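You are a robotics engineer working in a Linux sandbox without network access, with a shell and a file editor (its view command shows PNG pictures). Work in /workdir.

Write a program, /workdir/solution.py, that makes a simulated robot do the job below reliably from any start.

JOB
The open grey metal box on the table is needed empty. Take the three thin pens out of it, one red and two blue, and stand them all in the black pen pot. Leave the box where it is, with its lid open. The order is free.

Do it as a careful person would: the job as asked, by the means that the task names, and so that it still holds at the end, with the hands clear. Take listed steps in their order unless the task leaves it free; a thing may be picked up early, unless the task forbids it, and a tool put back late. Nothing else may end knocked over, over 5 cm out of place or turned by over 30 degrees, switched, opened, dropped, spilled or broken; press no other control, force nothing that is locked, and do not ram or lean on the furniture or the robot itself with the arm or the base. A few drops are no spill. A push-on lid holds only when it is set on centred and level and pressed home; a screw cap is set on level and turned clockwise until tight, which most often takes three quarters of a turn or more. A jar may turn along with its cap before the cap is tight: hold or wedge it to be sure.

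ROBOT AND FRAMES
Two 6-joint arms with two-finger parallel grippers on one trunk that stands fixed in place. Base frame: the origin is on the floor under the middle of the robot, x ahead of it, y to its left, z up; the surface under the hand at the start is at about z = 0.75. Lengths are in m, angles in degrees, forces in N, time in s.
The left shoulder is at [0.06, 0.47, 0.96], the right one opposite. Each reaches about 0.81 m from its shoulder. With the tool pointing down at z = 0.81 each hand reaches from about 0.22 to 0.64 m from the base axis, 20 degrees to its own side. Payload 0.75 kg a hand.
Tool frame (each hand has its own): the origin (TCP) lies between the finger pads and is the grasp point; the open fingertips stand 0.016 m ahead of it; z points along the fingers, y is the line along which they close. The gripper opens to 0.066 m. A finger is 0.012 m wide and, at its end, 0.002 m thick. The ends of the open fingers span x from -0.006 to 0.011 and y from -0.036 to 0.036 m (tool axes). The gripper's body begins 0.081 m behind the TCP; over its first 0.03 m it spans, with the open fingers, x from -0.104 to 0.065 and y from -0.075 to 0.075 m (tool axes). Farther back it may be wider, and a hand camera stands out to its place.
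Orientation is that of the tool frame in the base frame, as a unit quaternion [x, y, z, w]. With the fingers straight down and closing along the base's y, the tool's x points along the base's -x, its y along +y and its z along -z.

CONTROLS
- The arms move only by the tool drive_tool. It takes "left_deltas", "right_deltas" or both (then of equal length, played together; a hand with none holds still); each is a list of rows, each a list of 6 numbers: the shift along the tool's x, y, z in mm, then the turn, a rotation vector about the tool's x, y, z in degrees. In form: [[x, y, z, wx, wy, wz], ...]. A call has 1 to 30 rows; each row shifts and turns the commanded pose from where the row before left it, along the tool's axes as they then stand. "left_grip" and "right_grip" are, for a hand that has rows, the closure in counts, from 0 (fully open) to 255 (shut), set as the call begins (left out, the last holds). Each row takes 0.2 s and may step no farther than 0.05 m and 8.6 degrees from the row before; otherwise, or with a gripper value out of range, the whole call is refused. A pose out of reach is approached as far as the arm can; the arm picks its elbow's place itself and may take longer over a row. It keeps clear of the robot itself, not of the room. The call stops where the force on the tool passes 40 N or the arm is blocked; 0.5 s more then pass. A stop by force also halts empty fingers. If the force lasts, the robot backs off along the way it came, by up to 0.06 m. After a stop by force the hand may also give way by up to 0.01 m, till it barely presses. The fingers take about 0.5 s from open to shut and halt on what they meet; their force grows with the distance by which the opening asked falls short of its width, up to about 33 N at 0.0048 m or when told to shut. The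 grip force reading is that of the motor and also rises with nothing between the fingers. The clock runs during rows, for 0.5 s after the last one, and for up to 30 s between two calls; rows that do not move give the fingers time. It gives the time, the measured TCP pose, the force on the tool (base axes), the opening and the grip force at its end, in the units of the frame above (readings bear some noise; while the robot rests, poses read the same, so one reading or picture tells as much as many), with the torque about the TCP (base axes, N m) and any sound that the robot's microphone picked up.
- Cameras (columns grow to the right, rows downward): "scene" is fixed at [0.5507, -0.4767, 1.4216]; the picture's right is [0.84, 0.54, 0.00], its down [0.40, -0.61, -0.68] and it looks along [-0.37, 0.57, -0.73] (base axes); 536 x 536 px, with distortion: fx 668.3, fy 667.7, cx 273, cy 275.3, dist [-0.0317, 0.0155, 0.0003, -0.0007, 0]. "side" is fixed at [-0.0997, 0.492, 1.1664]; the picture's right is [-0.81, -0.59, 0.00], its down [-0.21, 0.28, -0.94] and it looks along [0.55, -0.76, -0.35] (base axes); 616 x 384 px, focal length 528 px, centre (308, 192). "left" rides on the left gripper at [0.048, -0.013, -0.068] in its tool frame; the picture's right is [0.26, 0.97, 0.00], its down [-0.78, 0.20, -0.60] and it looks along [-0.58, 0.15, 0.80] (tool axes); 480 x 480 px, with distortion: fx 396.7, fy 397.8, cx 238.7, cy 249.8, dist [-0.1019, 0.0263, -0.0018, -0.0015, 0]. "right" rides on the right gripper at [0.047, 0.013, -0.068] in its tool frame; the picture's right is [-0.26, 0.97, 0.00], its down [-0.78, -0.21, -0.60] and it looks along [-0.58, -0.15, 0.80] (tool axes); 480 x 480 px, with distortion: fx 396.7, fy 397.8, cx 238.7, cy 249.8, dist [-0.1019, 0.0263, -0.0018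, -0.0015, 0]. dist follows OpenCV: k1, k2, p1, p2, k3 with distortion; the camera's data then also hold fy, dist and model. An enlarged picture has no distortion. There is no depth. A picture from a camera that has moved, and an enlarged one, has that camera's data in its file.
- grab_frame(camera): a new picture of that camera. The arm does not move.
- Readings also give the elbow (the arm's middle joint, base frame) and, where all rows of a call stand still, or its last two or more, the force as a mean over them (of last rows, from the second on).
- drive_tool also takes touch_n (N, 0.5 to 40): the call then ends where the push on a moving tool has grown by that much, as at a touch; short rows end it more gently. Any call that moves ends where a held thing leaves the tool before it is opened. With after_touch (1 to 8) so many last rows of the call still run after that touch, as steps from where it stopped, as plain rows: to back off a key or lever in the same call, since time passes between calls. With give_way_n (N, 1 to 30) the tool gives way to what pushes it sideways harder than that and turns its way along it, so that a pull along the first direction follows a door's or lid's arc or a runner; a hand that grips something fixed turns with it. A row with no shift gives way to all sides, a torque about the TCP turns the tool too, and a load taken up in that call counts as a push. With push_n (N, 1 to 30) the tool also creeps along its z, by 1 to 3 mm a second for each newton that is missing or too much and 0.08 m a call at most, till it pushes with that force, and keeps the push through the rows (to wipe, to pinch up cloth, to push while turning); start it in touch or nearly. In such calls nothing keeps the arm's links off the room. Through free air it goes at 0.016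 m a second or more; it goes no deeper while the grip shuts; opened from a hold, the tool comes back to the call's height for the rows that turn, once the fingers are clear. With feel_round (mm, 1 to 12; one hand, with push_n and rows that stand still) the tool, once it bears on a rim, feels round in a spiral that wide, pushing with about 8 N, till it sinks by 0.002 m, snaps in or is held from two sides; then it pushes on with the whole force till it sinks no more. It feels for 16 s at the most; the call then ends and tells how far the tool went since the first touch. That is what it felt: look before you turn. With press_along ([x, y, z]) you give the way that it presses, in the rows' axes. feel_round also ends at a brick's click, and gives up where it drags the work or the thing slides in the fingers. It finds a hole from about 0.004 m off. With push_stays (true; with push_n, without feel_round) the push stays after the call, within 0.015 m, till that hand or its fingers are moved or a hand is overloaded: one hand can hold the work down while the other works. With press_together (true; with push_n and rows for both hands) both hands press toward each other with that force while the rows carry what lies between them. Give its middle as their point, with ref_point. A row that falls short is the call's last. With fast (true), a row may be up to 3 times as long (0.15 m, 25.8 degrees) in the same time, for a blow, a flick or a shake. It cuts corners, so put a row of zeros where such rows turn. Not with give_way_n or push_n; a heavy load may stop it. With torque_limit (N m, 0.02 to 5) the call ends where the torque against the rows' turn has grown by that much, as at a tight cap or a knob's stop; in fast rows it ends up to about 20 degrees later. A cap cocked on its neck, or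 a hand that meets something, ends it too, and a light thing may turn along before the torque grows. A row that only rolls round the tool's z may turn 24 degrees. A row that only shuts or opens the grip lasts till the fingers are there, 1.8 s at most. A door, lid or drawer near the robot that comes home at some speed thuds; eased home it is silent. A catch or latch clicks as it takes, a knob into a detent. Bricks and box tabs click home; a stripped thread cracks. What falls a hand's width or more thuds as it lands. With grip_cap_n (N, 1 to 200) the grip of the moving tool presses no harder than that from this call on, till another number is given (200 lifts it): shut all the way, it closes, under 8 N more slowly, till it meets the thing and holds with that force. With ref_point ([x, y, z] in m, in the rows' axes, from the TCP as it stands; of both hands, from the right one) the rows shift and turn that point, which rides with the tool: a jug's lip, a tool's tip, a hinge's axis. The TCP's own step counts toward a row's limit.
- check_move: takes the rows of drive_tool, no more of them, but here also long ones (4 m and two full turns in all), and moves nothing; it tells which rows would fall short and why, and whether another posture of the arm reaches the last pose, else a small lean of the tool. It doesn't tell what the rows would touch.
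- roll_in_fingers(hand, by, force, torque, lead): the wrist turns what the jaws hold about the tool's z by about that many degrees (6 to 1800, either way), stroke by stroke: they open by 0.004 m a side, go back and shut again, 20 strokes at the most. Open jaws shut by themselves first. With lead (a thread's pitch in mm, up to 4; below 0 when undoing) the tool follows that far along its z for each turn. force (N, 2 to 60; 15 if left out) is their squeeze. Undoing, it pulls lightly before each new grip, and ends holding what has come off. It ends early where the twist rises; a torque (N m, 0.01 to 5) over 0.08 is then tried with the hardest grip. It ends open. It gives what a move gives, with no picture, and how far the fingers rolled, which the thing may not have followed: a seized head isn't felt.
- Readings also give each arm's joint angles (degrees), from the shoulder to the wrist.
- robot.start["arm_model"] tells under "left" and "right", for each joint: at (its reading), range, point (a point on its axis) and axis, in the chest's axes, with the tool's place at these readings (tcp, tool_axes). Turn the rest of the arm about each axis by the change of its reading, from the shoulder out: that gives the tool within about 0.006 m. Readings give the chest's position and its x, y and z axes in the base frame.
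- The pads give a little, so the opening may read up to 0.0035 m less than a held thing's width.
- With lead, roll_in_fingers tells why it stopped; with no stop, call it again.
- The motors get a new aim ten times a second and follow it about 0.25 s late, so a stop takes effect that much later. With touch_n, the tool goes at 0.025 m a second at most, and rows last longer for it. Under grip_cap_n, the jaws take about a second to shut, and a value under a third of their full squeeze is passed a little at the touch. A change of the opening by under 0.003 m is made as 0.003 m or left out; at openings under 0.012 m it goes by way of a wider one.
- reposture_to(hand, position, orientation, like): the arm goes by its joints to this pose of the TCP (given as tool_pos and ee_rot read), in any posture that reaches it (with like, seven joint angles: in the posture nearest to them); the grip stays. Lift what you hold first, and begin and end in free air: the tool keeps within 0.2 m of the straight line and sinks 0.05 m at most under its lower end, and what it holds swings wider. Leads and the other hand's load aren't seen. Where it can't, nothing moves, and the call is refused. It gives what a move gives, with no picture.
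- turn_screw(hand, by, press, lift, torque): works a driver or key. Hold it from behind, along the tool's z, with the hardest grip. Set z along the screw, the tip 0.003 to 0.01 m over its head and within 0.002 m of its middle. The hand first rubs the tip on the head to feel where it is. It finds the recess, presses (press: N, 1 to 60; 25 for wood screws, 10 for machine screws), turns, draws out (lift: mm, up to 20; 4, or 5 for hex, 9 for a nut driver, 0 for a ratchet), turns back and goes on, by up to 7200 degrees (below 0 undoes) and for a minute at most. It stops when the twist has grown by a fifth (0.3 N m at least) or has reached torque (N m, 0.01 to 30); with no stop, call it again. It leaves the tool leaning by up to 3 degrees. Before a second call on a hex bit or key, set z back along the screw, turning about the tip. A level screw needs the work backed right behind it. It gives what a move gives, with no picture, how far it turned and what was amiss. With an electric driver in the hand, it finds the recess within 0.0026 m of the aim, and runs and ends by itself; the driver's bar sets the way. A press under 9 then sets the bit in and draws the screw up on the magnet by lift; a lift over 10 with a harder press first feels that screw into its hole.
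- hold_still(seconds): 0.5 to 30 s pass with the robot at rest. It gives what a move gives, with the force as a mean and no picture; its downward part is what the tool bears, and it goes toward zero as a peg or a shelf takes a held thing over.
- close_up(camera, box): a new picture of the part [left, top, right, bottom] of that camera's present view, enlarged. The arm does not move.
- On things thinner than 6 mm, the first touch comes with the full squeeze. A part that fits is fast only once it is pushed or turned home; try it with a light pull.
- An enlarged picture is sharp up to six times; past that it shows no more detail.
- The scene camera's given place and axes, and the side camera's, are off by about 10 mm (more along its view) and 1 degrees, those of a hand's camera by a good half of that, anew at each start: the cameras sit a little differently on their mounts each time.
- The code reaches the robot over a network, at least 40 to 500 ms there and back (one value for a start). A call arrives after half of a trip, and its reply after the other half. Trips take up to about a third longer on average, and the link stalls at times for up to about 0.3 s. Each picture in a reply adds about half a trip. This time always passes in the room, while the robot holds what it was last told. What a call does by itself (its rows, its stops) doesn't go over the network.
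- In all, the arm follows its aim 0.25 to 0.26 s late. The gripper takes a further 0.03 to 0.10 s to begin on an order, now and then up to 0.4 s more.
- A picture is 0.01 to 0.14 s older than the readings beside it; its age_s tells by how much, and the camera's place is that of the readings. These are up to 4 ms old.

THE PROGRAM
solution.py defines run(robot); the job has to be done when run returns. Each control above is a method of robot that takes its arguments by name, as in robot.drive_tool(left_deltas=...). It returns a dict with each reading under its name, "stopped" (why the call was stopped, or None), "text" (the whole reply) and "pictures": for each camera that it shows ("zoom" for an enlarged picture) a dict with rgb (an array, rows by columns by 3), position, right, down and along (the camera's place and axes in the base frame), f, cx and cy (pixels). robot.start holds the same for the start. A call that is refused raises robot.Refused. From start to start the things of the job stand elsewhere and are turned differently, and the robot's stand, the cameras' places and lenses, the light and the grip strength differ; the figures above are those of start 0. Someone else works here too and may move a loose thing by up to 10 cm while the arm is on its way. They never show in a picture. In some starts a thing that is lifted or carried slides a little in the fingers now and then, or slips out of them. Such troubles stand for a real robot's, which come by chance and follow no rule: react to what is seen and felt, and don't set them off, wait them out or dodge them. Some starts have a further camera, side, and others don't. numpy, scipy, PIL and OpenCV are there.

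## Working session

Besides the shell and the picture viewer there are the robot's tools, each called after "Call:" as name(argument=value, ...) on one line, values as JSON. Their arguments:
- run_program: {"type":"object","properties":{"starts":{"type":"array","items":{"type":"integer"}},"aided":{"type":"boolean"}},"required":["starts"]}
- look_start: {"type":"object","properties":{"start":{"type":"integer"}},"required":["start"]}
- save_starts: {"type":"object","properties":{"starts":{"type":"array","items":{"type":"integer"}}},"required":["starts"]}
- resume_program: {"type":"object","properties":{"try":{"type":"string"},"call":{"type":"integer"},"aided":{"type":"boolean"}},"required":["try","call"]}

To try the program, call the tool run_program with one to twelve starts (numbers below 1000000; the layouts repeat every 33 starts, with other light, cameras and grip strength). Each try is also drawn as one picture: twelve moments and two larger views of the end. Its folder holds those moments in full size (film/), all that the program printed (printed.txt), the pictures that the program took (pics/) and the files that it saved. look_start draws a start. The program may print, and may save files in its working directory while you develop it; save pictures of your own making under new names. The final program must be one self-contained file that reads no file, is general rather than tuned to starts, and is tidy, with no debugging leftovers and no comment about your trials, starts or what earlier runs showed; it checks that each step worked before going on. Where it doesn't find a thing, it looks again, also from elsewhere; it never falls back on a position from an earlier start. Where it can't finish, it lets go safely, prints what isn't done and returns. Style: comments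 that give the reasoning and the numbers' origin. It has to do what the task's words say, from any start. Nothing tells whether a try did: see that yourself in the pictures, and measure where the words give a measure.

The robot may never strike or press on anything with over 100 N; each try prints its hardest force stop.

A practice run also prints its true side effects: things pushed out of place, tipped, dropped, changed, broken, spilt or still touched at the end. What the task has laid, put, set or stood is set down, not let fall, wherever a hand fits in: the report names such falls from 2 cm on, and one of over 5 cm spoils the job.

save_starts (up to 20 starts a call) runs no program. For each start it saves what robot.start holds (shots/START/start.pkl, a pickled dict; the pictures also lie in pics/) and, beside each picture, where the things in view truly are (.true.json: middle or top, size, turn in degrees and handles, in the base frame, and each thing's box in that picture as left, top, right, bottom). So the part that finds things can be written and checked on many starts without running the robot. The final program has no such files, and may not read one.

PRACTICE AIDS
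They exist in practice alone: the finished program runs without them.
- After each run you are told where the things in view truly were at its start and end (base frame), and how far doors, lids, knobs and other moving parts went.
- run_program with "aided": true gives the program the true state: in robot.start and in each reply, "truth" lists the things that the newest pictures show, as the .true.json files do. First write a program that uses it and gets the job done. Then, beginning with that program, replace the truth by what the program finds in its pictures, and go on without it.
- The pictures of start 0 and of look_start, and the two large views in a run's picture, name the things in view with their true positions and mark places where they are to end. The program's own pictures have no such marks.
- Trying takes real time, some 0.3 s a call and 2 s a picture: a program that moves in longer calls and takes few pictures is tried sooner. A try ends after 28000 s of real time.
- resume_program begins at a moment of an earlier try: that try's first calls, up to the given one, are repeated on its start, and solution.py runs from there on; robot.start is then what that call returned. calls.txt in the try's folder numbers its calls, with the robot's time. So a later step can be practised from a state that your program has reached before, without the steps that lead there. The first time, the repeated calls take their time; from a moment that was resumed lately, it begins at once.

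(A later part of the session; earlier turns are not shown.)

```bash
cd /workdir && cat dev/src/c_arm.py dev/src/d_plan.py
```

```text
# ---------------------------------------------------------------------------- moving

class Trouble(Exception):
    """A step did not work; the job goes on from a fresh look at the table."""


# Links as in arm_model, with the arm straight up. Joints: waist, shoulder, elbow, roll, pitch, roll.
UPPER_ARM, FOREARM, WRIST_TO_TCP = np.array([0.0596, 0.0, 0.3]), 0.3, 0.2
# Inside the joints' ranges, and away from a straight wrist (where the rolls whirl) and
# a straight elbow (where joint friction reads as a force of 40 N and stops the arm).
JOINT_LOW = np.array([-120, -100, 40, -170, 10, -172]) * DEG
JOINT_HIGH = np.array([120, 66, 170, 170, 123, 172]) * DEG
# How far the command has to lead each joint to overcome its friction, going down and going up.
# These are typical values; each move corrects them.
FRICTION_LEAD = np.array([[-0.3, -1.8, -0.8, -0.5, -0.5, -0.5], [0.3, 0.9, 0.8, 0.5, 0.5, 0.5]]) * DEG
FULL_GAP = 0.066
# A pen weighs 0.1 N. Only the fingertips get round it, and a hard squeeze there can shoot it out.
GRIP_FORCE = 10


class Arm:
    """One arm, steered joint by joint through Cartesian rows. All poses here are as read."""

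    def __init__(self, robot, side):
        self.robot, self.side = robot, side
        start = robot.start
        self.shoulder = np.add(start['chest position'], start['arm_model'][side]['point'][1])
        self.leads, self.lead = FRICTION_LEAD.copy(), np.zeros(6)
        self.read(start)
        self.command = self.tool

    def read(self, reply):
        self.tool = frame(np.array(reply[self.side + '_tool_pos']),
                          Rotation.from_quat(reply[self.side + '_ee_rot']).as_matrix())
        self.joints = self.inverse(self.tool)
        self.gap, self.force = reply[self.side + '_finger_gap'], reply[self.side + '_force']

    def forward(self, joints):
        """The tool's frames and the elbow's places."""
        waist, shoulder, elbow, roll, pitch, spin = np.moveaxis(joints, -1, 0)
        upper = turn(Z, waist) @ turn(Y, shoulder)
        lower = upper @ turn(Y, elbow)
        axes = lower @ turn(Z, roll) @ turn(Y, pitch) @ turn(Z, spin)
        bend = self.shoulder + upper @ UPPER_ARM
        return frame(bend + FOREARM * lower[..., 2] + WRIST_TO_TCP * axes[..., 2], axes), bend

    def inverse(self, tools):
        """Joint angles, elbow up. Out of reach, the elbow's angle goes on falling below its range."""
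        x, y, z = np.moveaxis(tools[..., :3, 3] - WRIST_TO_TCP * tools[..., :3, 2] - self.shoulder, -1, 0)
        upper, kink = np.linalg.norm(UPPER_ARM), np.arctan2(UPPER_ARM[0], UPPER_ARM[2])
        cosine = (x * x + y * y + z * z - upper ** 2 - FOREARM ** 2) / (2 * upper * FOREARM)
        bend = np.arccos(np.clip(cosine, -1, 1)) - np.maximum(cosine - 1, 0)
        waist = np.arctan2(y, x)
        shoulder = np.arctan2(np.hypot(x, y), z) - kink \
            - np.arctan2(FOREARM * np.sin(bend), upper + FOREARM * np.cos(bend))
        wrist = turn(Y, -shoulder - bend - kink) @ turn(Z, -waist) @ tools[..., :3, :3]
        return np.stack([waist, shoulder, bend + kink, np.arctan2(wrist[..., 1, 2], wrist[..., 0, 2]),
                         np.arccos(np.clip(wrist[..., 2, 2], -1, 1)),
                         np.arctan2(wrist[..., 2, 1], -wrist[..., 2, 0])], -1)

    def follow(self, path, step=0.025, pressing=False):
        """Go through these joint angles. Returns why the robot stopped early, or None."""
        rows, last, run = [], self.joints, np.zeros(6)
        for goal in path:
            change = goal - last
            run = np.where(run * change < 0, 0, run) + change  # since the joint last turned round
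            self.lead = np.select([run < -0.15 * DEG, run > 0.15 * DEG], self.leads, self.lead)
            rows += self.rows_to(self.forward(goal + self.lead)[0], step)
            last = goal
        stopped = self.drive(rows + [[0] * 6])  # the last row lets the soft joints come to rest
        if not stopped and not pressing:
            # A joint that was still sliding at the end shows its present friction.
            self.lead = self.inverse(self.command) - self.joints
            sliding = np.array([run < -1.5 * DEG, run > 1.5 * DEG])
            shown = FRICTION_LEAD * np.clip(self.lead / FRICTION_LEAD, 0, 3)
            self.leads = np.where(sliding, shown, self.leads)
        return stopped

    def rows_to(self, tool, step):
        """Equal rows from the commanded pose to a new one, well within a row's 8.6 deg."""
        shift = tool[:3, 3] - self.command[:3, 3]
        twist = Rotation.from_matrix(self.command[:3, :3].T @ tool[:3, :3]).as_rotvec()
        count = int(max(np.linalg.norm(shift) / step, np.linalg.norm(twist) / (8 * DEG))) + 1
        rows = []
        for index in range(count):
            axes = self.command[:3, :3] @ Rotation.from_rotvec(twist * index / count).as_matrix()
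            rows.append(np.r_[shift @ axes * 1000 / count, twist / DEG / count].tolist())
        self.command = tool
        return rows

    def drive(self, rows, **options):
        """Play rows, 30 to a call. Returns why the robot stopped early, or None."""
        for first in range(0, len(rows), 30):
            reply = self.robot.drive_tool(**{self.side + '_deltas': rows[first:first + 30]}, **options)
            self.read(reply)
            if reply['stopped']:
                self.command, self.lead = self.tool, np.zeros(6)
                return reply['stopped']
        return None

    def set_gap(self, gap):
        # Six still rows cover the fingers' 1 s and their late start.
        counts = round(255 * (1 - gap / FULL_GAP))
        self.drive([[0] * 6] * 6, grip_cap_n=GRIP_FORCE, **{self.side + '_grip': counts})


def joint_margin(joints):
    """How far the joint that is nearest to its limit still is from it."""
    return np.minimum(joints - JOINT_LOW, JOINT_HIGH - joints).min(-1)


def hand_spheres(gap):
    """Centres (tool axes) and radii that cover the hand, with room for errors of aim."""
    spheres = []
    for side in (1, -1):
        front, front_edge, back, back_edge = finger_edges(gap, side)
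        for length in (0.0, 0.012, 0.024, 0.036, 0.05, 0.065):
            outer = side * (gap / 2 + 0.002 + min(0.4 * length, 0.019))
            for x, _, z in (front + length * front_edge, back + length * back_edge):
                spheres.append([x, outer, z, 0.003 + 0.05 * length])
        spheres.append([0.004, side * gap / 4, 0.011, 0.004])  # nothing else may come between the fingers
    # The body spans x from -0.104 to 0.065 and y from -0.075 to 0.075, from 0.081 behind the TCP on.
    spheres += [[0, y, -0.10, 0.04] for y in (-0.045, 0, 0.045)]  # the fingers' rail
    spheres += [[0.052, 0, -0.085, 0.03], [0, 0, -0.15, 0.05], [0, 0, -0.2, 0.05]]  # camera, motor, wrist
    spheres += [[-0.082, 0, z, 0.042] for z in (-0.105, -0.125)]  # the housing at the hand's back
    return np.array(spheres)


def pen_spheres():
    return np.array([[x, 0, 0, PEN_RADIUS] for x in np.linspace(-PEN_HALF, PEN_HALF, 13)])


def hold_frame(tilt, place):
    """The frame of a pen in the tool's, when taken off a flat surface at this place along it.

    The tool leans by the tilt toward the pen's tip, and its lowest corner touches the surface.
    """
    axes = turn(Y, tilt - np.pi)
    along, up = axes[..., 0], axes[..., 2]
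    front, _, back, _ = finger_edges(0.0, 0)
    height = np.minimum(up @ front, up @ back) + PEN_RADIUS
    return frame(up * height[..., None] + along * (along @ (front + back) / 2 - place)[..., None], axes)


# ---------------------------------------------------------------------------- planning

# Each thing that a plan is short of costs up to 1, so an easy plan costs less than 2.
AWKWARD, IMPOSSIBLE = 3.0, 100.0
PICK_GAP, RELEASE_GAP = 0.032, 0.024  # a pen is 0.010 thick; the rest is room for errors of aim
PART_GAP = 0.007  # puts the fingertips, 2 mm thick, into the grooves between a pen and its neighbours
PICK_LOOKS = (0.13, 0.06)  # from nearer, the box's wall hides the pen
# To reach a pen at a wall, the hand leans as much as a finger's back slopes, with a gap so narrow
# that the upper fingertip still gets behind the pen. It then sweeps the pen to where it can straighten.
SWEEP_LEAN, SWEEP_GAP, SWEEP = 27 * DEG, 0.019, 0.04
HOOK_GAP = 0.013  # at this lean it lets the upper fingertip sink to 6 mm, too low to roll over the pen
LIFT = 0.08  # clears the box's rim by 3 cm
HOVER = 0.055  # the tip's height over the pot's rim: a pen upright in the pot stands out by 0.046
REST_LEAN = 35 * DEG  # of a pen that reaches from the pot's wall to the opposite rim
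RETREAT = 0.11  # from here the hand's camera sees the whole pot between the open fingers
# The table may stand in a corner. Its walls are no nearer than the ends of the robot's platform
# and the table's depth, and things may stand along the one at the back, a 0.12 m basket among them.
WALL_Y, WALL_X, CLUTTER_X, CLUTTER_TOP = 0.61, 0.80, 0.55, TABLE + 0.13
PLATFORM_X, PLATFORM_TOP = 0.19, 0.835  # the front and the top of what the arms are mounted on
TABLE_FRONT = 0.30  # the table reaches at least this near, since it lies under the hands at rest

# The tool's tilt toward the pen's tip, the place along the pen, and the tool's lean sideways.
GRASP_RANGE = np.array([[0 * DEG, -0.050, -18 * DEG], [35 * DEG, -0.005, 18 * DEG]])
# A pen that is only to be laid elsewhere may be taken in more ways.
ANY_GRASP = np.array([[-35 * DEG, -0.055, -30 * DEG], [40 * DEG, 0.045, 30 * DEG]])
# The hand's bearing from the pot, the pen's lean away from the hand and sideways, and the tip's place.
STAND_RANGE = np.array([[-1.7 * np.pi, 0 * DEG, -25 * DEG, -0.026, -0.026],
                        [1.7 * np.pi, 28 * DEG, 25 * DEG, 0.026, 0.026]])
# Place and heading of a pen that is laid down, and the leans of the laying and the taking tool.
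LAY_RANGE = np.array([[TABLE_FRONT + PEN_HALF, -0.25, -110 * DEG, -18 * DEG, -15 * DEG],
                      [CLUTTER_X, 0.25, 110 * DEG, 18 * DEG, 15 * DEG]])


def optimise(cost, bounds, count=2000):
    """Minimise a cost of many candidates at once by narrowing random search."""
    random = np.random.default_rng(0)
    low, high = np.array(bounds)
    candidates = random.uniform(low, high, (2 * count, len(low)))
    for scatter in (0.15, 0.1, 0.06, 0.03, 0.015):
        best = candidates[np.argsort(cost(candidates))[:20]]
        noise = random.normal(size=(count // 2, len(low))) * scatter * (high - low)
        candidates = np.r_[best, np.clip(np.resize(best, noise.shape) + noise, low, high)]
    costs = cost(candidates)
    return candidates[costs.argmin()], costs.min()


def cheapest(plans):
    """Of tuples whose second part is a cost."""
    return min(plans, key=lambda plan: plan[1])


def strain(room, ample):
    """Cost of having little room: 0 if it is ample, 1 if there is none, impossible below that."""
    return np.maximum(1 - room / ample, 0) ** 2 + IMPOSSIBLE * (room < 0)


def table_grid(xs, ys):
    return np.array(list(itertools.product(xs, ys, [TABLE])))


def surface_tool(pen, hold, lean):
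    """The tool's frame at a pen that lies on a surface."""
    return pen @ frame(np.zeros(3), turn(X, lean)) @ np.linalg.inv(hold)


def way_out(tool):
    """Tool frames that lead away from a pen in the pot, rising so that no finger drags the rim."""
    return [shifted(backed_off(tool, distance), 0.015 * Z) for distance in (0.01, RETREAT)]


def leaning_pen(bearing, lean):
    """The frame (from the pot's origin) of a pen that leans toward a bearing, across the pot's middle."""
    axes = turn(Z, bearing) @ turn(Y, np.pi / 2 + lean)
    beyond = PEN_HALF - (POT_RIM - POT_FLOOR) / 2 / np.cos(lean)  # from the pot's middle to the pen's
    return frame((POT_RIM + POT_FLOOR) / 2 * Z - beyond[..., None] * axes[..., 0], axes)


class Planner:
    """Chooses poses that the arms reach with room to spare. All poses here are true ones."""

    def __init__(self, belief):
        self.belief = belief
        self.lying = {}  # name in the belief: colour
        self.standing = []  # colour and frame (from the pot's origin) of each pen put into the pot
        self.seen_in_pot = Counter()  # the colours that showed there at the last look
        self.blocked = []  # bearings from which the hand did not get a pen down into the pot

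    def missing(self):
        return PENS - self.seen_in_pot

    def room(self, points, radii):
        """The least distance of spheres from the box, the pot, the robot's platform and clutter."""
        x, y, z = np.moveaxis(points, -1, 0)
        distances = [block_distance((x, -1, PLATFORM_X), (z, -1, PLATFORM_TOP)), WALL_Y - abs(y), WALL_X - x]
        if 'box' in self.belief and 'pot' in self.belief:
            in_box, from_pot = to_local(self.belief['box'], points), points - self.belief['pot'][:3]
            # Where the box, the pot or a pen was seen, and just round it, there is no clutter.
            free = [block_distance((x, CLUTTER_X, 9), (z, -1, CLUTTER_TOP)),
                    (BOX_HALF + 0.03 - abs(in_box[..., :2])).min(-1),
                    2 * POT_RADIUS - np.hypot(from_pot[..., 0], from_pot[..., 1])]
            free += [PEN_HALF - np.hypot(x - pen[0, 3], y - pen[1, 3]) for pen in self.lying_frames()]
            distances += [box_distance(in_box), pot_distance(from_pot), np.max(free, 0)]
        else:
            distances.append(z - (TABLE + 0.24))  # as tall as the lid, wherever that may be
        return (np.min(distances, 0) - radii).min(-1)

    def arm_room(self, arm, joints, spheres):
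        """The room round hand and forearm. Of the hand, only the fingers may reach the table."""
        tools, elbows = arm.forward(joints)
        points = carried(tools, spheres[:, :3])
        wrists = backed_off(tools, WRIST_TO_TCP)[..., :3, 3]
        forearm = np.stack([share * elbows + (1 - share) * wrists for share in (0.2, 0.4)], -2)
        over_table = (points[..., 2] - spheres[:, 3] - TABLE)[..., spheres[:, 2] < -0.06].min(-1)
        return np.min([self.room(points, spheres[:, 3]), self.room(forearm, 0.05), over_table], 0)

    def room_from_pens(self, spheres, frames, pens):
        room = np.ones(frames.shape[:-2])
        for pen in pens:
            points = carried(np.linalg.inv(pen) @ frames, spheres[:, :3])
            room = np.minimum(room, (pen_distance(points) - spheres[:, 3]).min(-1))
        return room

    def standing_frames(self):
        return [shifted(pen, self.belief['pot'][:3]) for _, pen in self.standing]

    def lying_frames(self, but=None):
        return [frame_of(self.belief[name]) for name in self.lying if name != but]

    def over_box(self, points, margin=0.0):
        return (abs(to_local(self.belief['box'], points)[..., :2]) < BOX_HALF + margin).all(-1)

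    def rest_height(self, points):
        """The height of a pen's axis when it lies at these places: in the box or on the table."""
        return TABLE + PEN_RADIUS + BOX_FLOOR * self.over_box(points)

    def overhang(self, pens):
        """Cost of carrying a pen so near the robot that there may be no table under it."""
        front = min(self.belief['box'][0] - BOX_HALF[0], self.belief['pot'][0] - POT_RADIUS, TABLE_FRONT)
        return np.maximum(front + 0.02 - pens[..., 0, 3], 0) / 0.1

    def course_cost(self, arm, tools, gap, ample):
        """Cost of going straight from each of these tool frames (first axis) to the next."""
        joints = arm.inverse(tools)
        whirl = abs(np.diff(joints, axis=0)).max((0, -1), initial=0)  # a roll would pass its stop
        # Some degrees are kept in hand, since the true pose differs from the reading.
        return (strain(joint_margin(joints).min(0) - 4 * DEG, 14 * DEG) + IMPOSSIBLE * (whirl > 90 * DEG)
                + strain(self.arm_room(arm, joints, hand_spheres(gap)).min(0), ample))

    def crowding(self, tool, others):
        """Cost of other pens near the open fingers. It is 1 if they have to be shoved aside."""
        return np.minimum(strain(self.room_from_pens(hand_spheres(PICK_GAP), tool, others) + 0.002, 0.01), 1)

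    def surface_cost(self, arm, pen, hold, lean, others):
        """Cost of taking a pen from a surface, or of laying it there."""
        tool = surface_tool(pen, hold, lean)
        tools = [backed_off(tool, PICK_LOOKS[0]), backed_off(tool, 0.03), tool, shifted(tool, LIFT * Z)]
        return (self.course_cost(arm, np.array(tools), PICK_GAP, 0.008) + self.crowding(tool, others)
                + 0.5 * (lean / (15 * DEG)) ** 2)  # leaning lifts one finger off the surface

    def grasp_cost(self, arm, name, grasp):
        return self.surface_cost(arm, frame_of(self.belief[name]), hold_frame(grasp[..., 0], grasp[..., 1]),
                                 grasp[..., 2], self.lying_frames(name))

    def stand_pen(self, stand):
        """The frame of a pen that stands on the pot's floor."""
        bearing, away, sideways, x, y = np.moveaxis(stand, -1, 0)
        axes = turn(Z, bearing) @ turn(X, sideways) @ turn(Y, np.pi / 2 - away)
        tip = self.belief['pot'][:3] + np.stack([x, y, np.full_like(x, POT_FLOOR)], -1)
        return frame(tip - PEN_HALF * axes[..., 0], axes)

    def stand_tools(self, hold, stand):
        """Tool frames over the pot and at the end of the way in."""
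        pen = self.stand_pen(stand)
        tool = pen @ np.linalg.inv(hold)
        tip, rim = carried(pen, PEN_HALF * X[None])[..., 0, :], self.belief['pot'][:3] + POT_RIM * Z
        # The tip starts halfway between the pot's middle and its own place, so as to miss the rim.
        return shifted(tool, (rim - tip) * [0.5, 0.5, 1] + HOVER * Z), tool

    def stand_cost(self, arm, hold, stand):
        """Cost of lowering a pen into the pot, letting go and leaving."""
        (hover, tool), others = self.stand_tools(hold, stand), self.standing_frames()
        way_in = np.array([share * hover + (1 - share) * tool for share in (0.8, 0.6, 0.4, 0.2, 0)]) @ hold
        pen, hand = pen_spheres(), hand_spheres(RELEASE_GAP)
        raised, far = way_out(tool)
        near = np.array([tool, raised, backed_off(raised, 0.025)])
        # Other pens give way to the held one, but a finger on a pen's end would lever it out.
        return (self.course_cost(arm, np.array([hover, tool, far]), RELEASE_GAP, 0.014)
                + strain(self.room(carried(way_in, pen[:, :3]), PEN_RADIUS).min(0) - 0.003, 0.012)
                + 8 * np.maximum(1 - self.room_from_pens(hand, near, others).min(0) / 0.012, 0) ** 2
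                + np.maximum(1 - self.room_from_pens(pen, way_in, others).min(0) / 0.010, 0) ** 2
                # A pen that leans falls on to the rim's far side, out of the way of the next one.
                + strain(stand[..., 1], 20 * DEG)
                + sum(3 * np.maximum(np.cos(stand[..., 0] - bearing), 0) ** 8 for bearing in self.blocked))

    def laid_pen(self, lay):
        place = np.stack([lay[..., 0], lay[..., 1], np.zeros_like(lay[..., 0])], -1)
        return frame(place + Z * self.rest_height(place)[..., None], turn(Z, lay[..., 2]))

    def takers(self, arms):
        """For each arm its best hold for standing a pen in the pot, and what that costs."""
        plans = [optimise(lambda each: self.stand_cost(arm, hold_frame(each[:, 0], each[:, 1]), each[:, 2:]),
                          np.c_[GRASP_RANGE[:, :2], STAND_RANGE]) for arm in arms]
        return [(arm, hold_frame(*best[:2]), cost) for arm, (best, cost) in zip(arms, plans)]

    def lay_cost(self, arm, hold, lay, takers, others):
        """Cost of laying a pen down, and of taking it anew with a hold that suits the pot."""
        pen, spheres = self.laid_pen(lay), pen_spheres()
        then = [self.surface_cost(taker, pen, new_hold, lay[:, 4], others) + cost
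                for taker, new_hold, cost in takers]
        return (self.surface_cost(arm, pen, hold, lay[:, 3], others) + np.min(then or [0], 0)
                + strain(self.room(carried(pen, spheres[:, :3]), PEN_RADIUS) - 0.01, 0.02)
                + strain(self.room_from_pens(spheres, pen, others) - 0.02, 0.02))

    def plan_pick(self, arm, name, takers=None):
        """The best grasp for standing the pen in the pot or, given takers, for laying it in their reach."""
        def cost(each):
            hold, rest = hold_frame(each[:, 0], each[:, 1]), each[:, 3:]
            then = (self.lay_cost(arm, hold, rest, takers, self.lying_frames(name)) if takers
                    else self.stand_cost(arm, hold, rest))
            return self.grasp_cost(arm, name, each) + then

        bounds = np.c_[ANY_GRASP, LAY_RANGE] if takers else np.c_[GRASP_RANGE, STAND_RANGE]
        best, least = optimise(cost, bounds)
        return best[:3], least

    def sweep_tool(self, name, grasp, share):
        """The tool's frame on its way with a pen to the side that it leans to. It straightens by half."""
        pen, lean = frame_of(self.belief[name]), grasp[..., 2]
        pen = shifted(pen, -np.sign(grasp[..., 2:]) * share * SWEEP * pen[:3, 1])
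        return surface_tool(pen, hold_frame(grasp[..., 0], grasp[..., 1]), lean * (1 - share / 2))

    def plan_sweep(self, arm, name):
        """The best grasp for a pen that lies close beside a wall."""
        def cost(grasp):
            # At first the finger's back lies against the wall, so the room is checked from a little later on.
            start, *way = (self.sweep_tool(name, grasp, share) for share in (0, 0.5, 0.75, 1))
            tools = [backed_off(start, distance) for distance in PICK_LOOKS]
            tools += [*way, shifted(way[-1], LIFT * Z)]
            return (self.course_cost(arm, np.array(tools), SWEEP_GAP, 0.008)
                    + self.crowding(way[-1], self.lying_frames(name))
                    + (grasp[:, 1] / PEN_HALF) ** 2)  # pushed near its middle, the pen turns least

        return cheapest(optimise(cost, np.c_[ANY_GRASP[:, :2], [lean, lean]], 300)
                        for lean in (SWEEP_LEAN, -SWEEP_LEAN))

    def plan_stand(self, arm, hold, near=None):
        """The best way to stand a held pen in the pot; near an earlier one, if that is given."""
        bounds = STAND_RANGE.copy()
        if near is not None:
            bounds[:, 0] = near[0] - 15 * DEG, near[0] + 15 * DEG
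        return optimise(lambda each: self.stand_cost(arm, hold, each), bounds)

    def plan_lay(self, arm, hold, takers):
        """The best way to lay a held pen down, in reach of one of the takers if there are any."""
        return optimise(lambda each: self.lay_cost(arm, hold, each, takers, self.lying_frames()), LAY_RANGE)

    def looking(self, arm, target, aim):
        """Tool frames from which the hand's camera has a point between the open fingers.

        An aim is the camera's place and the hand's turn about the line of sight.
        """
        eye, sight = aim[..., :3], unit(np.array([-0.45, 0, 1]))
        x, y, z = np.moveaxis(target - eye, -1, 0)
        pitch = np.arctan2(np.hypot(x, y), z) - np.arctan2(sight[0], sight[2])
        axes = turn(Z, np.arctan2(y, x)) @ turn(Y, pitch) @ turn(sight, aim[..., 3])
        return frame(eye - axes @ arm.eye, axes)

    def plan_view(self, arm, target):
        """A tool frame from which the hand's camera looks steeply down on a point."""
        def cost(aims):
            tools, offset = self.looking(arm, target, aims), aims[:, :3] - target
            return (self.course_cost(arm, tools[None], FULL_GAP, 0.05)
                    - 3 * unit(offset)[:, 2] + 3 * offset[:, 2]  # steep and near
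                    + 0.1 * np.linalg.norm(arm.inverse(tools) - arm.joints, axis=-1))

        eyes = target + [[-0.25, -0.25, 0.28], [0.25, 0.25, 0.45]]  # the fingers stay clear of the pens
        best, least = optimise(cost, np.c_[eyes, [-np.pi, np.pi]], 500)
        return self.looking(arm, target, best), least

    def plan_park(self, arm, target, eye):
        """A high tool frame on the arm's own side, looking at a point and least blocking a fixed eye."""
        sights = unit(table_grid((0.3, 0.45, 0.6), np.linspace(-0.35, 0.35, 8)) - eye)

        def cost(aims):
            tools = self.looking(arm, target, aims)
            places, elbows = tools[:, :3, 3], arm.forward(arm.inverse(tools))[1]
            chain = [places, backed_off(tools, WRIST_TO_TCP)[:, :3, 3], elbows, arm.shoulder]
            points = np.concatenate([np.linspace(a, b, 4) for a, b in zip(chain, chain[1:])]) - eye
            misses = np.linalg.norm(np.cross(points[:, :, None], sights), axis=-1).min(0)
            return (self.course_cost(arm, tools[None], FULL_GAP, 0.03)
                    + np.maximum(1 - misses / 0.12, 0).mean(-1)  # off the eye's lines of sight
                    + np.maximum(1 - np.linalg.norm(points, axis=-1).min(0) / 0.2, 0)  # and off the eye
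                    + 0.1 * abs(aims[:, 3])
                    + np.maximum(0.4 - abs(places[:, 1]), 0) * 5)  # leaves the table to the other arm

        side = np.sign(arm.shoulder[1])
        bounds = np.sort([[0.2, side * 0.35, 1.1, -1.5], [0.42, side * 0.5, 1.2, 1.5]], 0)
        return self.looking(arm, target, optimise(cost, bounds, 300)[0])

    def plan_route(self, arm, goal, hold):
        """Joint angles from here to a goal, by way of two raised poses, wide of everything."""
        ends, spheres = np.array([arm.joints, goal]), hand_spheres(arm.gap)
        if hold is not None:
            spheres = np.r_[spheres, np.c_[carried(hold, pen_spheres()[::3, :3]), [0.01] * 5]]

        def room_at(joints):
            tools = arm.forward(joints)[0]
            return np.min([self.arm_room(arm, joints, spheres), tools[..., 2, 3] - TABLE - 0.05,
                           self.room_from_pens(spheres, tools, self.standing_frames())], 0)

        # The ends are given, so only less room than there is at the ends counts against a route.
        least_room = min(room_at(ends).min() - 0.004, 0.012)

        def corners(each):
            ways = [arm.inverse(shifted(arm.forward(end)[0], shift))
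                    for end, shift in zip(ends, np.split(each, 2, -1))]
            return np.array(np.broadcast_arrays(ends[0], *ways, ends[1]))

        def cost(each):
            stops = corners(each)
            path = np.concatenate([np.linspace(a, b, n) for a, b, n in zip(stops, stops[1:], (4, 16, 4))])
            tools, room = arm.forward(path)[0], room_at(path)
            total = (10 * strain(room - least_room, 0.03).mean(0) + IMPOSSIBLE * (room.min(0) < least_room)
                     + IMPOSSIBLE * (joint_margin(stops[1:3]).min(0) < joint_margin(ends).min().clip(max=0))
                     + np.linalg.norm(np.diff(stops, axis=0), axis=-1).sum(0)
                     + 3 * np.linalg.norm(np.diff(tools[..., :3, 3], axis=0), axis=-1).sum(0))
            return total if hold is None else total + 3 * self.overhang(tools @ hold).max(0)

        best, least = optimise(cost, [[-0.1, -0.1, 0] * 2, [0.1, 0.1, 0.2] * 2], 160)
        if least >= IMPOSSIBLE:
            raise Trouble('there is no clear way for the arm')
        stops = corners(best)
        # Steps of at most 4 deg a joint keep the tool's straight rows close to this path.
        return np.concatenate([np.linspace(a, b, int(abs(b - a).max() / (4 * DEG)) + 2)[1:]
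                               for a, b in zip(stops, stops[1:])])
```

```bash
cd /workdir && sed -n 1,400p dev/src/e_job.py
```

```text
# ---------------------------------------------------------------------------- finding things

def spread(x, y, z, roll, pitch, yaw):
    """Standard deviations of a pose, given in mm and deg."""
    return np.array([x / 1000, y / 1000, z / 1000, roll * DEG, pitch * DEG, yaw * DEG])


# The errors of a fixed camera, of a hand and of its camera's mount, as the robot's description gives them.
FIXED_ERROR, HAND_ERROR = spread(9, 9, 9, 1, 1, 1), spread(7, 7, 7, 3.5, 3.5, 3.5)
MOUNT_ERROR, EXACT = spread(6, 4, 7, 0.5, 0.5, 0.5), spread(*[0.01] * 6)
# Between two looks, a thing may be touched by a finger, or moved by someone by up to 0.1 m.
NUDGED, MOVED = spread(4, 4, 0, 0, 0, 1.5), spread(55, 55, 0.5, 0.1, 0.1, 10)
# Between the pads a pen can slide along itself and swivel, but hardly move sideways.
IN_FINGERS = spread(8, 1.5, 3, 0.1, 7, 2.5)
# Heights of the barrel's two ends when a pen lies across another one or on the box's rim.
PROPS = np.array([[0.015, 0.005], [0.002, 0.012], [0.042, 0.015], [0.005, 0.038], [0.05, 0.05]])

Found = namedtuple('Found', 'match guess sigma')  # a fresh fit, and the pose that it started from


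def axes_in(picture):
    return Rotation.from_matrix(np.c_[picture['right'], picture['down'], picture['along']]).as_matrix()


def is_good(match, share=0.55):
    # Things in plain view reach a share of 0.7 to 1; outlines laid on anything else stay under 0.5.
    return match.share > share and match.score > 5


def best_of(finds):
    return max(finds, key=lambda found: found.match.score)


def pen_pose(middle, way):
    return np.r_[middle, 0, -np.arcsin(unit(way)[2]), np.arctan2(way[1], way[0])]


def cut_strip(points, eye):
    """The ends of the strip, a pen wide, that best fits a level patch of points; and the other points."""
    middle = points.mean(0)

    def outside(strips):
        across = turn(Z, strips[..., 0]) @ Y
        half = PEN_RADIUS * np.hypot(1, across @ (eye - middle) / (eye - middle)[2])  # wider at a slant
        return abs((points - middle) @ across.T - strips[..., 1]) - half

    def cost(strips):
        # Points just outside count against a strip, so of two pens side by side it fits one, not the middle.
        beyond = outside(strips)
        return (np.clip(beyond / 0.002, -1, 0.5) * (beyond < 0.004)).sum(0)

    best = optimise(cost, [[0, -0.04], [np.pi, 0.04]], 300)[0]
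    inside, (along, across, _) = outside(best) < 0.002, turn(Z, best[0]).T
    reach = (points[inside] - middle) @ along
    return middle + best[1] * across + np.outer([reach.min(), reach.max()], along), points[~inside]


class Eyes:
    """Takes pictures and keeps the belief up to date with them."""

    def __init__(self, robot, table):
        self.robot, self.table, self.belief = robot, table, table.belief
        self.fixed = [name for name in ('scene', 'side') if name in robot.start['pictures']]
        for name in self.fixed:
            self.belief.start(name, 0, FIXED_ERROR)
        for side in ('left', 'right'):
            self.belief.start(side, 0, HAND_ERROR)

    def grab(self, camera):
        return self.robot.grab_frame(camera=camera)['pictures'][camera]

    def calibrate(self, arm):
        """Find where the hand's camera truly sits, from the outline of the fingers."""
        belief, found = Belief(), 0
        belief.start('mount', 0, MOUNT_ERROR)
        belief.start('fingers', 0, EXACT)
        for gap in (0.03, 0.045, 0.022, 0.038):  # two clear fits at different gaps fix the mount
            arm.set_gap(gap)
            picture = self.grab(arm.side)
            eye = np.array(picture['position'], float)
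            view = View(picture, 'mount', eye, axes_in(picture), eye).within(arm.tool)
            match = Matcher(view, lambda eye, _: finger_outline(eye, arm.gap),
                            *belief.pair('mount', 'fingers')[1:]).best(8000)
            if match.share > 0.8:
                belief.absorb('mount', 'fingers', match)
                found += 1
            if found == 2:
                break
        arm.eye, arm.eye_axes = view.true_pose(belief['mount'])

    def fixed_view(self, camera):
        picture = self.grab(camera)
        eye = np.array(picture['position'], float)
        return View(picture, camera, eye, axes_in(picture), eye)

    def hand_view(self, arm):
        """A picture of the hand's camera, without what the fingers cover."""
        camera = arm.tool @ frame(arm.eye, arm.eye_axes)
        view = View(self.grab(arm.side), arm.side, camera[:3, 3], camera[:3, :3], arm.tool[:3, 3])
        for side in (1, -1):
            front, front_edge, back, back_edge = finger_edges(arm.gap, side)
            corners = [front, back, front + 0.07 * front_edge, back + 0.075 * back_edge,
                       front + 0.07 * front_edge * [1, 0.2, 1]]
            view.cover(view.pixels(np.zeros(12), carried(arm.tool, np.array(corners))))
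        return view

    def still_views(self, arms):
        """Views of the fixed cameras and of these parked hands."""
        yield from map(self.fixed_view, self.fixed)
        yield from map(self.hand_view, arms)

    def pixels(self, view, points):
        return view.pixels(np.r_[self.belief[view.camera], np.zeros(6)], points)

    def unhidden(self, outline_of):
        """An outline without the parts that the box hides."""
        def shape(eye, state):
            outline = outline_of(eye)
            if 'box' not in self.belief:
                return outline
            places = (to_world(state[6:], each) for each in (outline.points, eye))
            return outline.without(behind_box(*(to_local(self.belief['box'], each) for each in places)))
        return shape

    def pen_shape(self, view, colour):
        """The outline of a lying pen. A flank shows no edge where the next pen's colour adjoins it."""
        whole, barrels = self.unhidden(lambda eye: pen_outline(eye, colour)), sum(map(view.coloured, PENS))

        def shape(eye, state):
            outline = whole(eye, state)
            adjoins = lookup(barrels, view.pixels(state, outline.points * [1, 2.2, 2.2])) > 0
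            return outline.without(adjoins & (abs(outline.along[:, 0]) > 0.9))
        return shape

    def fit(self, view, name, shape):
        """Look for a thing where it is believed to be."""
        return Matcher(view, shape, *self.belief.pair(view.camera, name)[1:]).best(2500)

    def seek(self, view, shape, guess, sigma, samples=2500):
        """Look for a thing afresh, round a guess of its pose."""
        trial = copy.deepcopy(self.belief)
        trial.start('new', guess, sigma)
        return Found(Matcher(view, shape, *trial.pair(view.camera, 'new')[1:]).best(samples), guess, sigma)

    def adopt(self, view, name, found):
        self.belief.start(name, found.guess, found.sigma)
        self.belief.absorb(view.camera, name, found.match)

    def track(self, view, name, shape, far):
        """Whether a known thing shows where it was or, if far, where it may have been moved to."""
        near = self.fit(view, name, shape)
        if far and near.share < 0.8:
            moved = self.seek(view, shape, self.belief[name], MOVED, 6000)
            if is_good(moved.match) and moved.match.score > max(near.score + 5, 10):
                self.adopt(view, name, moved)
                return True
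        if is_good(near):
            self.belief.absorb(view.camera, name, near)
        return is_good(near)

    def find(self, view, name, far=True):
        """Whether the box or the pot shows. Till it has shown once, it is sought all over the table."""
        shape = self.unhidden(pot_outline) if name == 'pot' else lambda eye, _: box_outline(eye)
        if name in self.belief:
            return self.track(view, name, shape, far)
        places = table_grid((0.35, 0.5), np.arange(-0.3, 0.31, 0.15))  # spans what the arms reach
        places = places[lookup(view.open, self.pixels(view, places)) > 0]
        if not len(places):
            return False
        for yaw in np.array([0, 35, -35, 70, -70] if name == 'box' else [0]) * DEG:
            found = best_of(self.seek(view, shape, np.r_[place, 0, 0, yaw], MOVED, 6000) for place in places)
            # Once more round the result, so that the guess does not pull it aside.
            x, y, *_, turned = found.match.mean[6:]
            found = self.seek(view, shape, np.array([x, y, TABLE, 0, 0, turned]), MOVED, 6000)
            if is_good(found.match) and found.match.score > 14:  # so wide a search needs more evidence
                self.adopt(view, name, found)
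                return True
        return False

    def streaks(self, view, colour):
        """The ends of the streaks of a colour, as they would lie at the height of the box's floor."""
        x, y = np.meshgrid(np.arange(0.15, 0.8, 0.001), np.arange(-0.6, 0.6, 0.001))
        grid = np.stack([x, y, np.full_like(x, TABLE + BOX_FLOOR + PEN_RADIUS)], -1)
        # The pot is left out, with the ends of the pens that lean out of it.
        ring = turn(Z, np.arange(12) * 30 * DEG) @ X
        hull = np.r_[ring * POT_RADIUS, ring * (POT_RADIUS + 0.012) + 0.13 * Z]
        outside_pot = copy.copy(view)
        outside_pot.open = view.open.copy()
        outside_pot.cover(self.pixels(view, self.belief['pot'][:3] + hull))
        mask = lookup(outside_pot.coloured(colour), self.pixels(view, grid))
        mask = cv2.morphologyEx(mask, cv2.MORPH_CLOSE, np.ones((7, 7)))  # bridges the steel ring
        _, labels, stats, _ = cv2.connectedComponentsWithStats(mask)
        eye = view.true_pose(self.belief[view.camera])[0]
        for label in np.flatnonzero((stats[:, 4] > 120) & (stats[:, 4] < 3000)):  # a barrel is 800 square mm
            rest, strips = grid[labels == label], []
            while len(strips) < PENS[colour] and len(rest) > stats[label, 4] / 5:  # pens that touch merge
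                ends, rest = cut_strip(rest, eye)
                strips.append(ends)
            if len(rest) < stats[label, 4] / 3:  # else the patch has not the shape of pens
                yield from (ends for ends in strips if 0.015 < apart(*ends) < 0.14)

    def explain(self, view, colour, ends):
        """The pen that best explains a streak: a flat one, or else one that is propped up."""
        eye, shape = view.true_pose(self.belief[view.camera])[0], self.pen_shape(view, colour)
        level = self.table.rest_height(ends.mean(0))

        def seek(ends, heights, sigma):
            start, end = eye + (ends - eye) * ((level + heights - eye[2]) / (ends[:, 2] - eye[2]))[:, None]
            # A streak that is too short may be any part of the barrel.
            doubt = 12 + 500 * abs(BARREL_END - BARREL_START - np.linalg.norm(end - start))
            middle = (start + end - unit(end - start) * (BARREL_START + BARREL_END)) / 2
            sigma = sigma + spread(doubt, doubt, 0, 0.1, 0, 7)
            return self.seek(view, shape, pen_pose(middle, end - start), sigma)

        def crosses_wall(found):
            tips = to_world(found.match.mean[6:], PEN_CORNERS * X)
            return self.table.over_box(tips, -0.008).any() and not self.table.over_box(tips, 0.004).all()

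        def propped_score(found):
            # One view hardly tells heights, but the pen's lower end must be down, or else up on the rim.
            tips = to_world(found.match.mean[6:], PEN_CORNERS * X)
            height = (tips[:, 2] - self.table.rest_height(tips)).min()
            return found.match.score - 0.5 * (np.clip(height, 0, abs(BOX_RIM - height)) / 0.004) ** 2

        ways = ends, ends[::-1]  # the streak does not tell which end the tip is at
        flat = max((seek(way, np.zeros(2), spread(0, 0, 0.7, 0, 0.5, 0)) for way in ways),
                   key=lambda found: found.match.score - 8 * crosses_wall(found))
        if flat.match.share > 0.8 or not self.table.over_box(ends, 0.08).any():
            return flat
        propped = max((seek(way, heights, spread(0, 0, 10, 0, 8, 0)) for way in ways for heights in PROPS),
                      key=propped_score)
        return propped if propped_score(propped) > flat.match.score + 2 else flat

    def lying_pens(self, view, colour):
        pens = []
        for ends in self.streaks(view, colour):
            found = self.explain(view, colour, ends)
            pose = found.match.mean[6:]
            # A pen in the pot also fits poses farther along the line of sight, down into the table.
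            can_lie = (apart(pose[:2], self.belief['pot'][:2]) > POT_RADIUS
                       and to_world(pose, PEN_CORNERS)[:, 2].min() > TABLE - 0.02)
            # A glint may cut one pen's streak in two.
            is_new = all(apart(pose, other.match.mean[6:]) > PEN_RADIUS for other in pens)
            if is_good(found.match, 0.62) and can_lie and is_new:
                pens.append(found)
        return pens

    def find_pens(self, view):
        """Look anew for the pens that are not in the pot."""
        self.table.lying.clear()
        for colour in self.table.missing():
            for number, found in enumerate(self.lying_pens(view, colour)):
                self.table.lying[f'{colour} {number}'] = colour
                self.adopt(view, f'{colour} {number}', found)

    def track_pen(self, view, name):
        """Whether a lying pen shows: where it was, or else as near there as it may have been moved."""
        def shift(found):
            return apart(found.match.mean[6:], self.belief[name])

        colour = self.table.lying[name]
        self.belief.loosen(name, NUDGED)
        match = self.fit(view, name, self.pen_shape(view, colour))
        if not is_good(match, 0.8):
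            found = min(self.lying_pens(view, colour), key=shift, default=None)
            if found and shift(found) < 0.13:
                if shift(found) > 0.015:  # then the other pens may have moved too
                    self.table.lying = {name: colour}
                self.adopt(view, name, found)
                return True
            if not is_good(match, 0.68):  # a pen that touches another loses one edge
                return False
        self.belief.absorb(view.camera, name, match)
        return True

    def measure_hold(self, view, held):
        """How the pen sits in the fingers now, or None. The pen is then left out of the view."""
        pen = held.arm.tool @ held.hold
        match = Matcher(view.within(pen), lambda eye, _: pen_outline(eye, held.colour), np.zeros(12),
                        np.diag(np.r_[spread(0.5, 0.5, 0.5, 0.1, 0.1, 0.1), IN_FINGERS] ** 2)).best(4000)
        if match.share < 0.7 or match.score < 2:  # the fingers hide much of the pen
            return None
        view.cover(view.pixels(np.zeros(12), carried(pen @ frame_of(match.mean[6:]), PEN_CORNERS)))
        return held.hold @ frame_of(match.mean[6:])

    def track_held(self, view, held):
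        """Whether the held pen shows in another camera's view. If so, it tells the hand's error."""
        origin = frame(held.arm.tool[:3, 3], np.eye(3))
        pen = np.linalg.inv(origin) @ held.arm.tool @ held.hold

        def shape(eye, _):
            outline = pen_outline(carried(np.linalg.inv(pen), eye[None])[0], held.colour)
            outline.points, outline.along = carried(pen, outline.points), outline.along @ pen[:3, :3].T
            return outline

        match = self.fit(view.within(origin), held.arm.side, shape)
        if is_good(match):
            self.belief.absorb(view.camera, held.arm.side, match)
        return is_good(match)

    def pens_in_pot(self, view, colours):
        """Colour and frame (from the pot's origin) of as many of these pens as show in the pot."""
        pot, pens = self.belief['pot'][:3], []
        # A pen may lean on the rim or stand nearly upright among the others, toward any side.
        frames = leaning_pen(np.arange(8) * 45 * DEG, np.array([[REST_LEAN], [8 * DEG]])).reshape(-1, 4, 4)
        guesses = [pen_pose(pot + each[:3, 3], each[:3, 0]) for each in frames]
        barrel = np.array([x * X + 0.003 * out for x in np.linspace(BARREL_START, RING, 8)
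                           for out in (Y, Z, -Y, -Z)])
        for colour in colours:
            finds = [self.seek(view, lambda eye, _: pen_outline(eye, colour), guess,
                               spread(10, 10, 3, 0.1, 8, 22)) for guess in guesses]
            # The mesh and the other pens offer edges enough, so the barrel's colour has to be there too.
            finds = [found for found in finds if found.match.score > 4
                     and lookup(view.coloured(colour), view.pixels(found.match.mean, barrel)).mean() > 0.4]
            if finds:
                state = best_of(finds).match.mean
                view.cover(view.pixels(state, PEN_CORNERS), margin=0)
                pens.append((colour, shifted(frame_of(state[6:]), -pot)))
        return pens


# ---------------------------------------------------------------------------- the job

Held = namedtuple('Held', 'arm colour hold tries')
ATTEMPTS = 18  # three pens, each perhaps laid down on the way, and a dozen troubles
PATIENCE = 3  # tries of the same thing in the same way
CLOSE = 0.4  # from here a pen is 10 pixels wide in a hand's camera
HELD_GAP = (0.005, 0.016)  # a pen is 0.010 thick, 0.012 with its clip, and the pads give by up to 0.0035


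class Job:
    """The steps of the job, each of which checks that it worked or raises Trouble."""

    def __init__(self, robot):
        self.robot, self.belief = robot, Belief()
        self.table = Planner(self.belief)
        self.eyes = Eyes(robot, self.table)
        self.arms = [Arm(robot, 'left'), Arm(robot, 'right')]
        self.parked = {}  # arm: the point that its camera looks at
        self.held = None
        self.failures = []  # arm and place of each pick that failed

    # ---- moving

    def other(self, arm):
        return self.arms[arm is self.arms[0]]

    def true_tool(self, arm):
        """The tool's frame as read, corrected by what the cameras have shown of its error."""
        error = self.belief[arm.side]
        return frame(arm.tool[:3, 3] + error[:3], axes_of(error) @ arm.tool[:3, :3])

    def move(self, arm, path, **options):
        before = arm.joints
        self.parked.pop(arm, None)
        stopped = arm.follow(path, **options)
        # The hand's error changes with posture: by about 3 mm and 1 deg over half a radian.
        self.belief.fade(arm.side, 0.997 * np.exp(-((arm.joints - before) ** 2).sum() / 4), HAND_ERROR)
        if stopped:
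            raise Trouble(f'the {arm.side} arm was stopped: {stopped}')

    def travel(self, arm, tool):
        """Go to a distant tool frame, where the hand's error is not known yet."""
        hold = self.held.hold if self.held and self.held.arm is arm else None
        self.move(arm, self.table.plan_route(arm, arm.inverse(tool), hold), step=0.045)

    def straight_path(self, arm, tool):
        """Joint angles that take the true tool straight to a frame, or None if it can't get there so."""
        error = self.belief[arm.side]
        shift = tool[:3, 3] - error[:3] - arm.tool[:3, 3]
        twist = Rotation.from_matrix(axes_of(error).T @ tool[:3, :3] @ arm.tool[:3, :3].T).as_rotvec()
        count = int(max(np.linalg.norm(shift) / 0.015, np.linalg.norm(twist) / (3 * DEG))) + 1
        shares = np.linspace(0, 1, count + 1)[1:, None]
        path = arm.inverse(frame(arm.tool[:3, 3] + shares * shift,
                                 Rotation.from_rotvec(shares * twist).as_matrix() @ arm.tool[:3, :3]))
        steady = abs(np.diff(np.r_[[arm.joints], path], axis=0)).max() < 40 * DEG
        return path if steady and joint_margin(path).min() > -5 * DEG else None

    def slide(self, arm, tool, pressing=False):
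        path = self.straight_path(arm, tool)
        if path is None:
            raise Trouble(f'the {arm.side} arm is at the end of its reach')
        self.move(arm, path, pressing=pressing)

    def approach(self, arm, tool):
        """Go to a frame: straight if it is near, else by a planned route. Returns whether it was near."""
        if are_near(self.true_tool(arm), tool, 0.045, 25 * DEG) and self.straight_path(arm, tool) is not None:
            self.slide(arm, tool)
            return True
        self.travel(arm, tool)
        return False

    def press(self, arm, tool, depth=0.004):
        """Aim at a frame's place, but only a little below the height that the hand has.

        The arm is a spring of 1 N/mm at a reach of 0.5 m, and stiffens as the cube toward its shoulder.
        """
        depth *= min(np.linalg.norm((arm.tool[:3, 3] - arm.shoulder)[:2]) / 0.5, 1) ** 3
```

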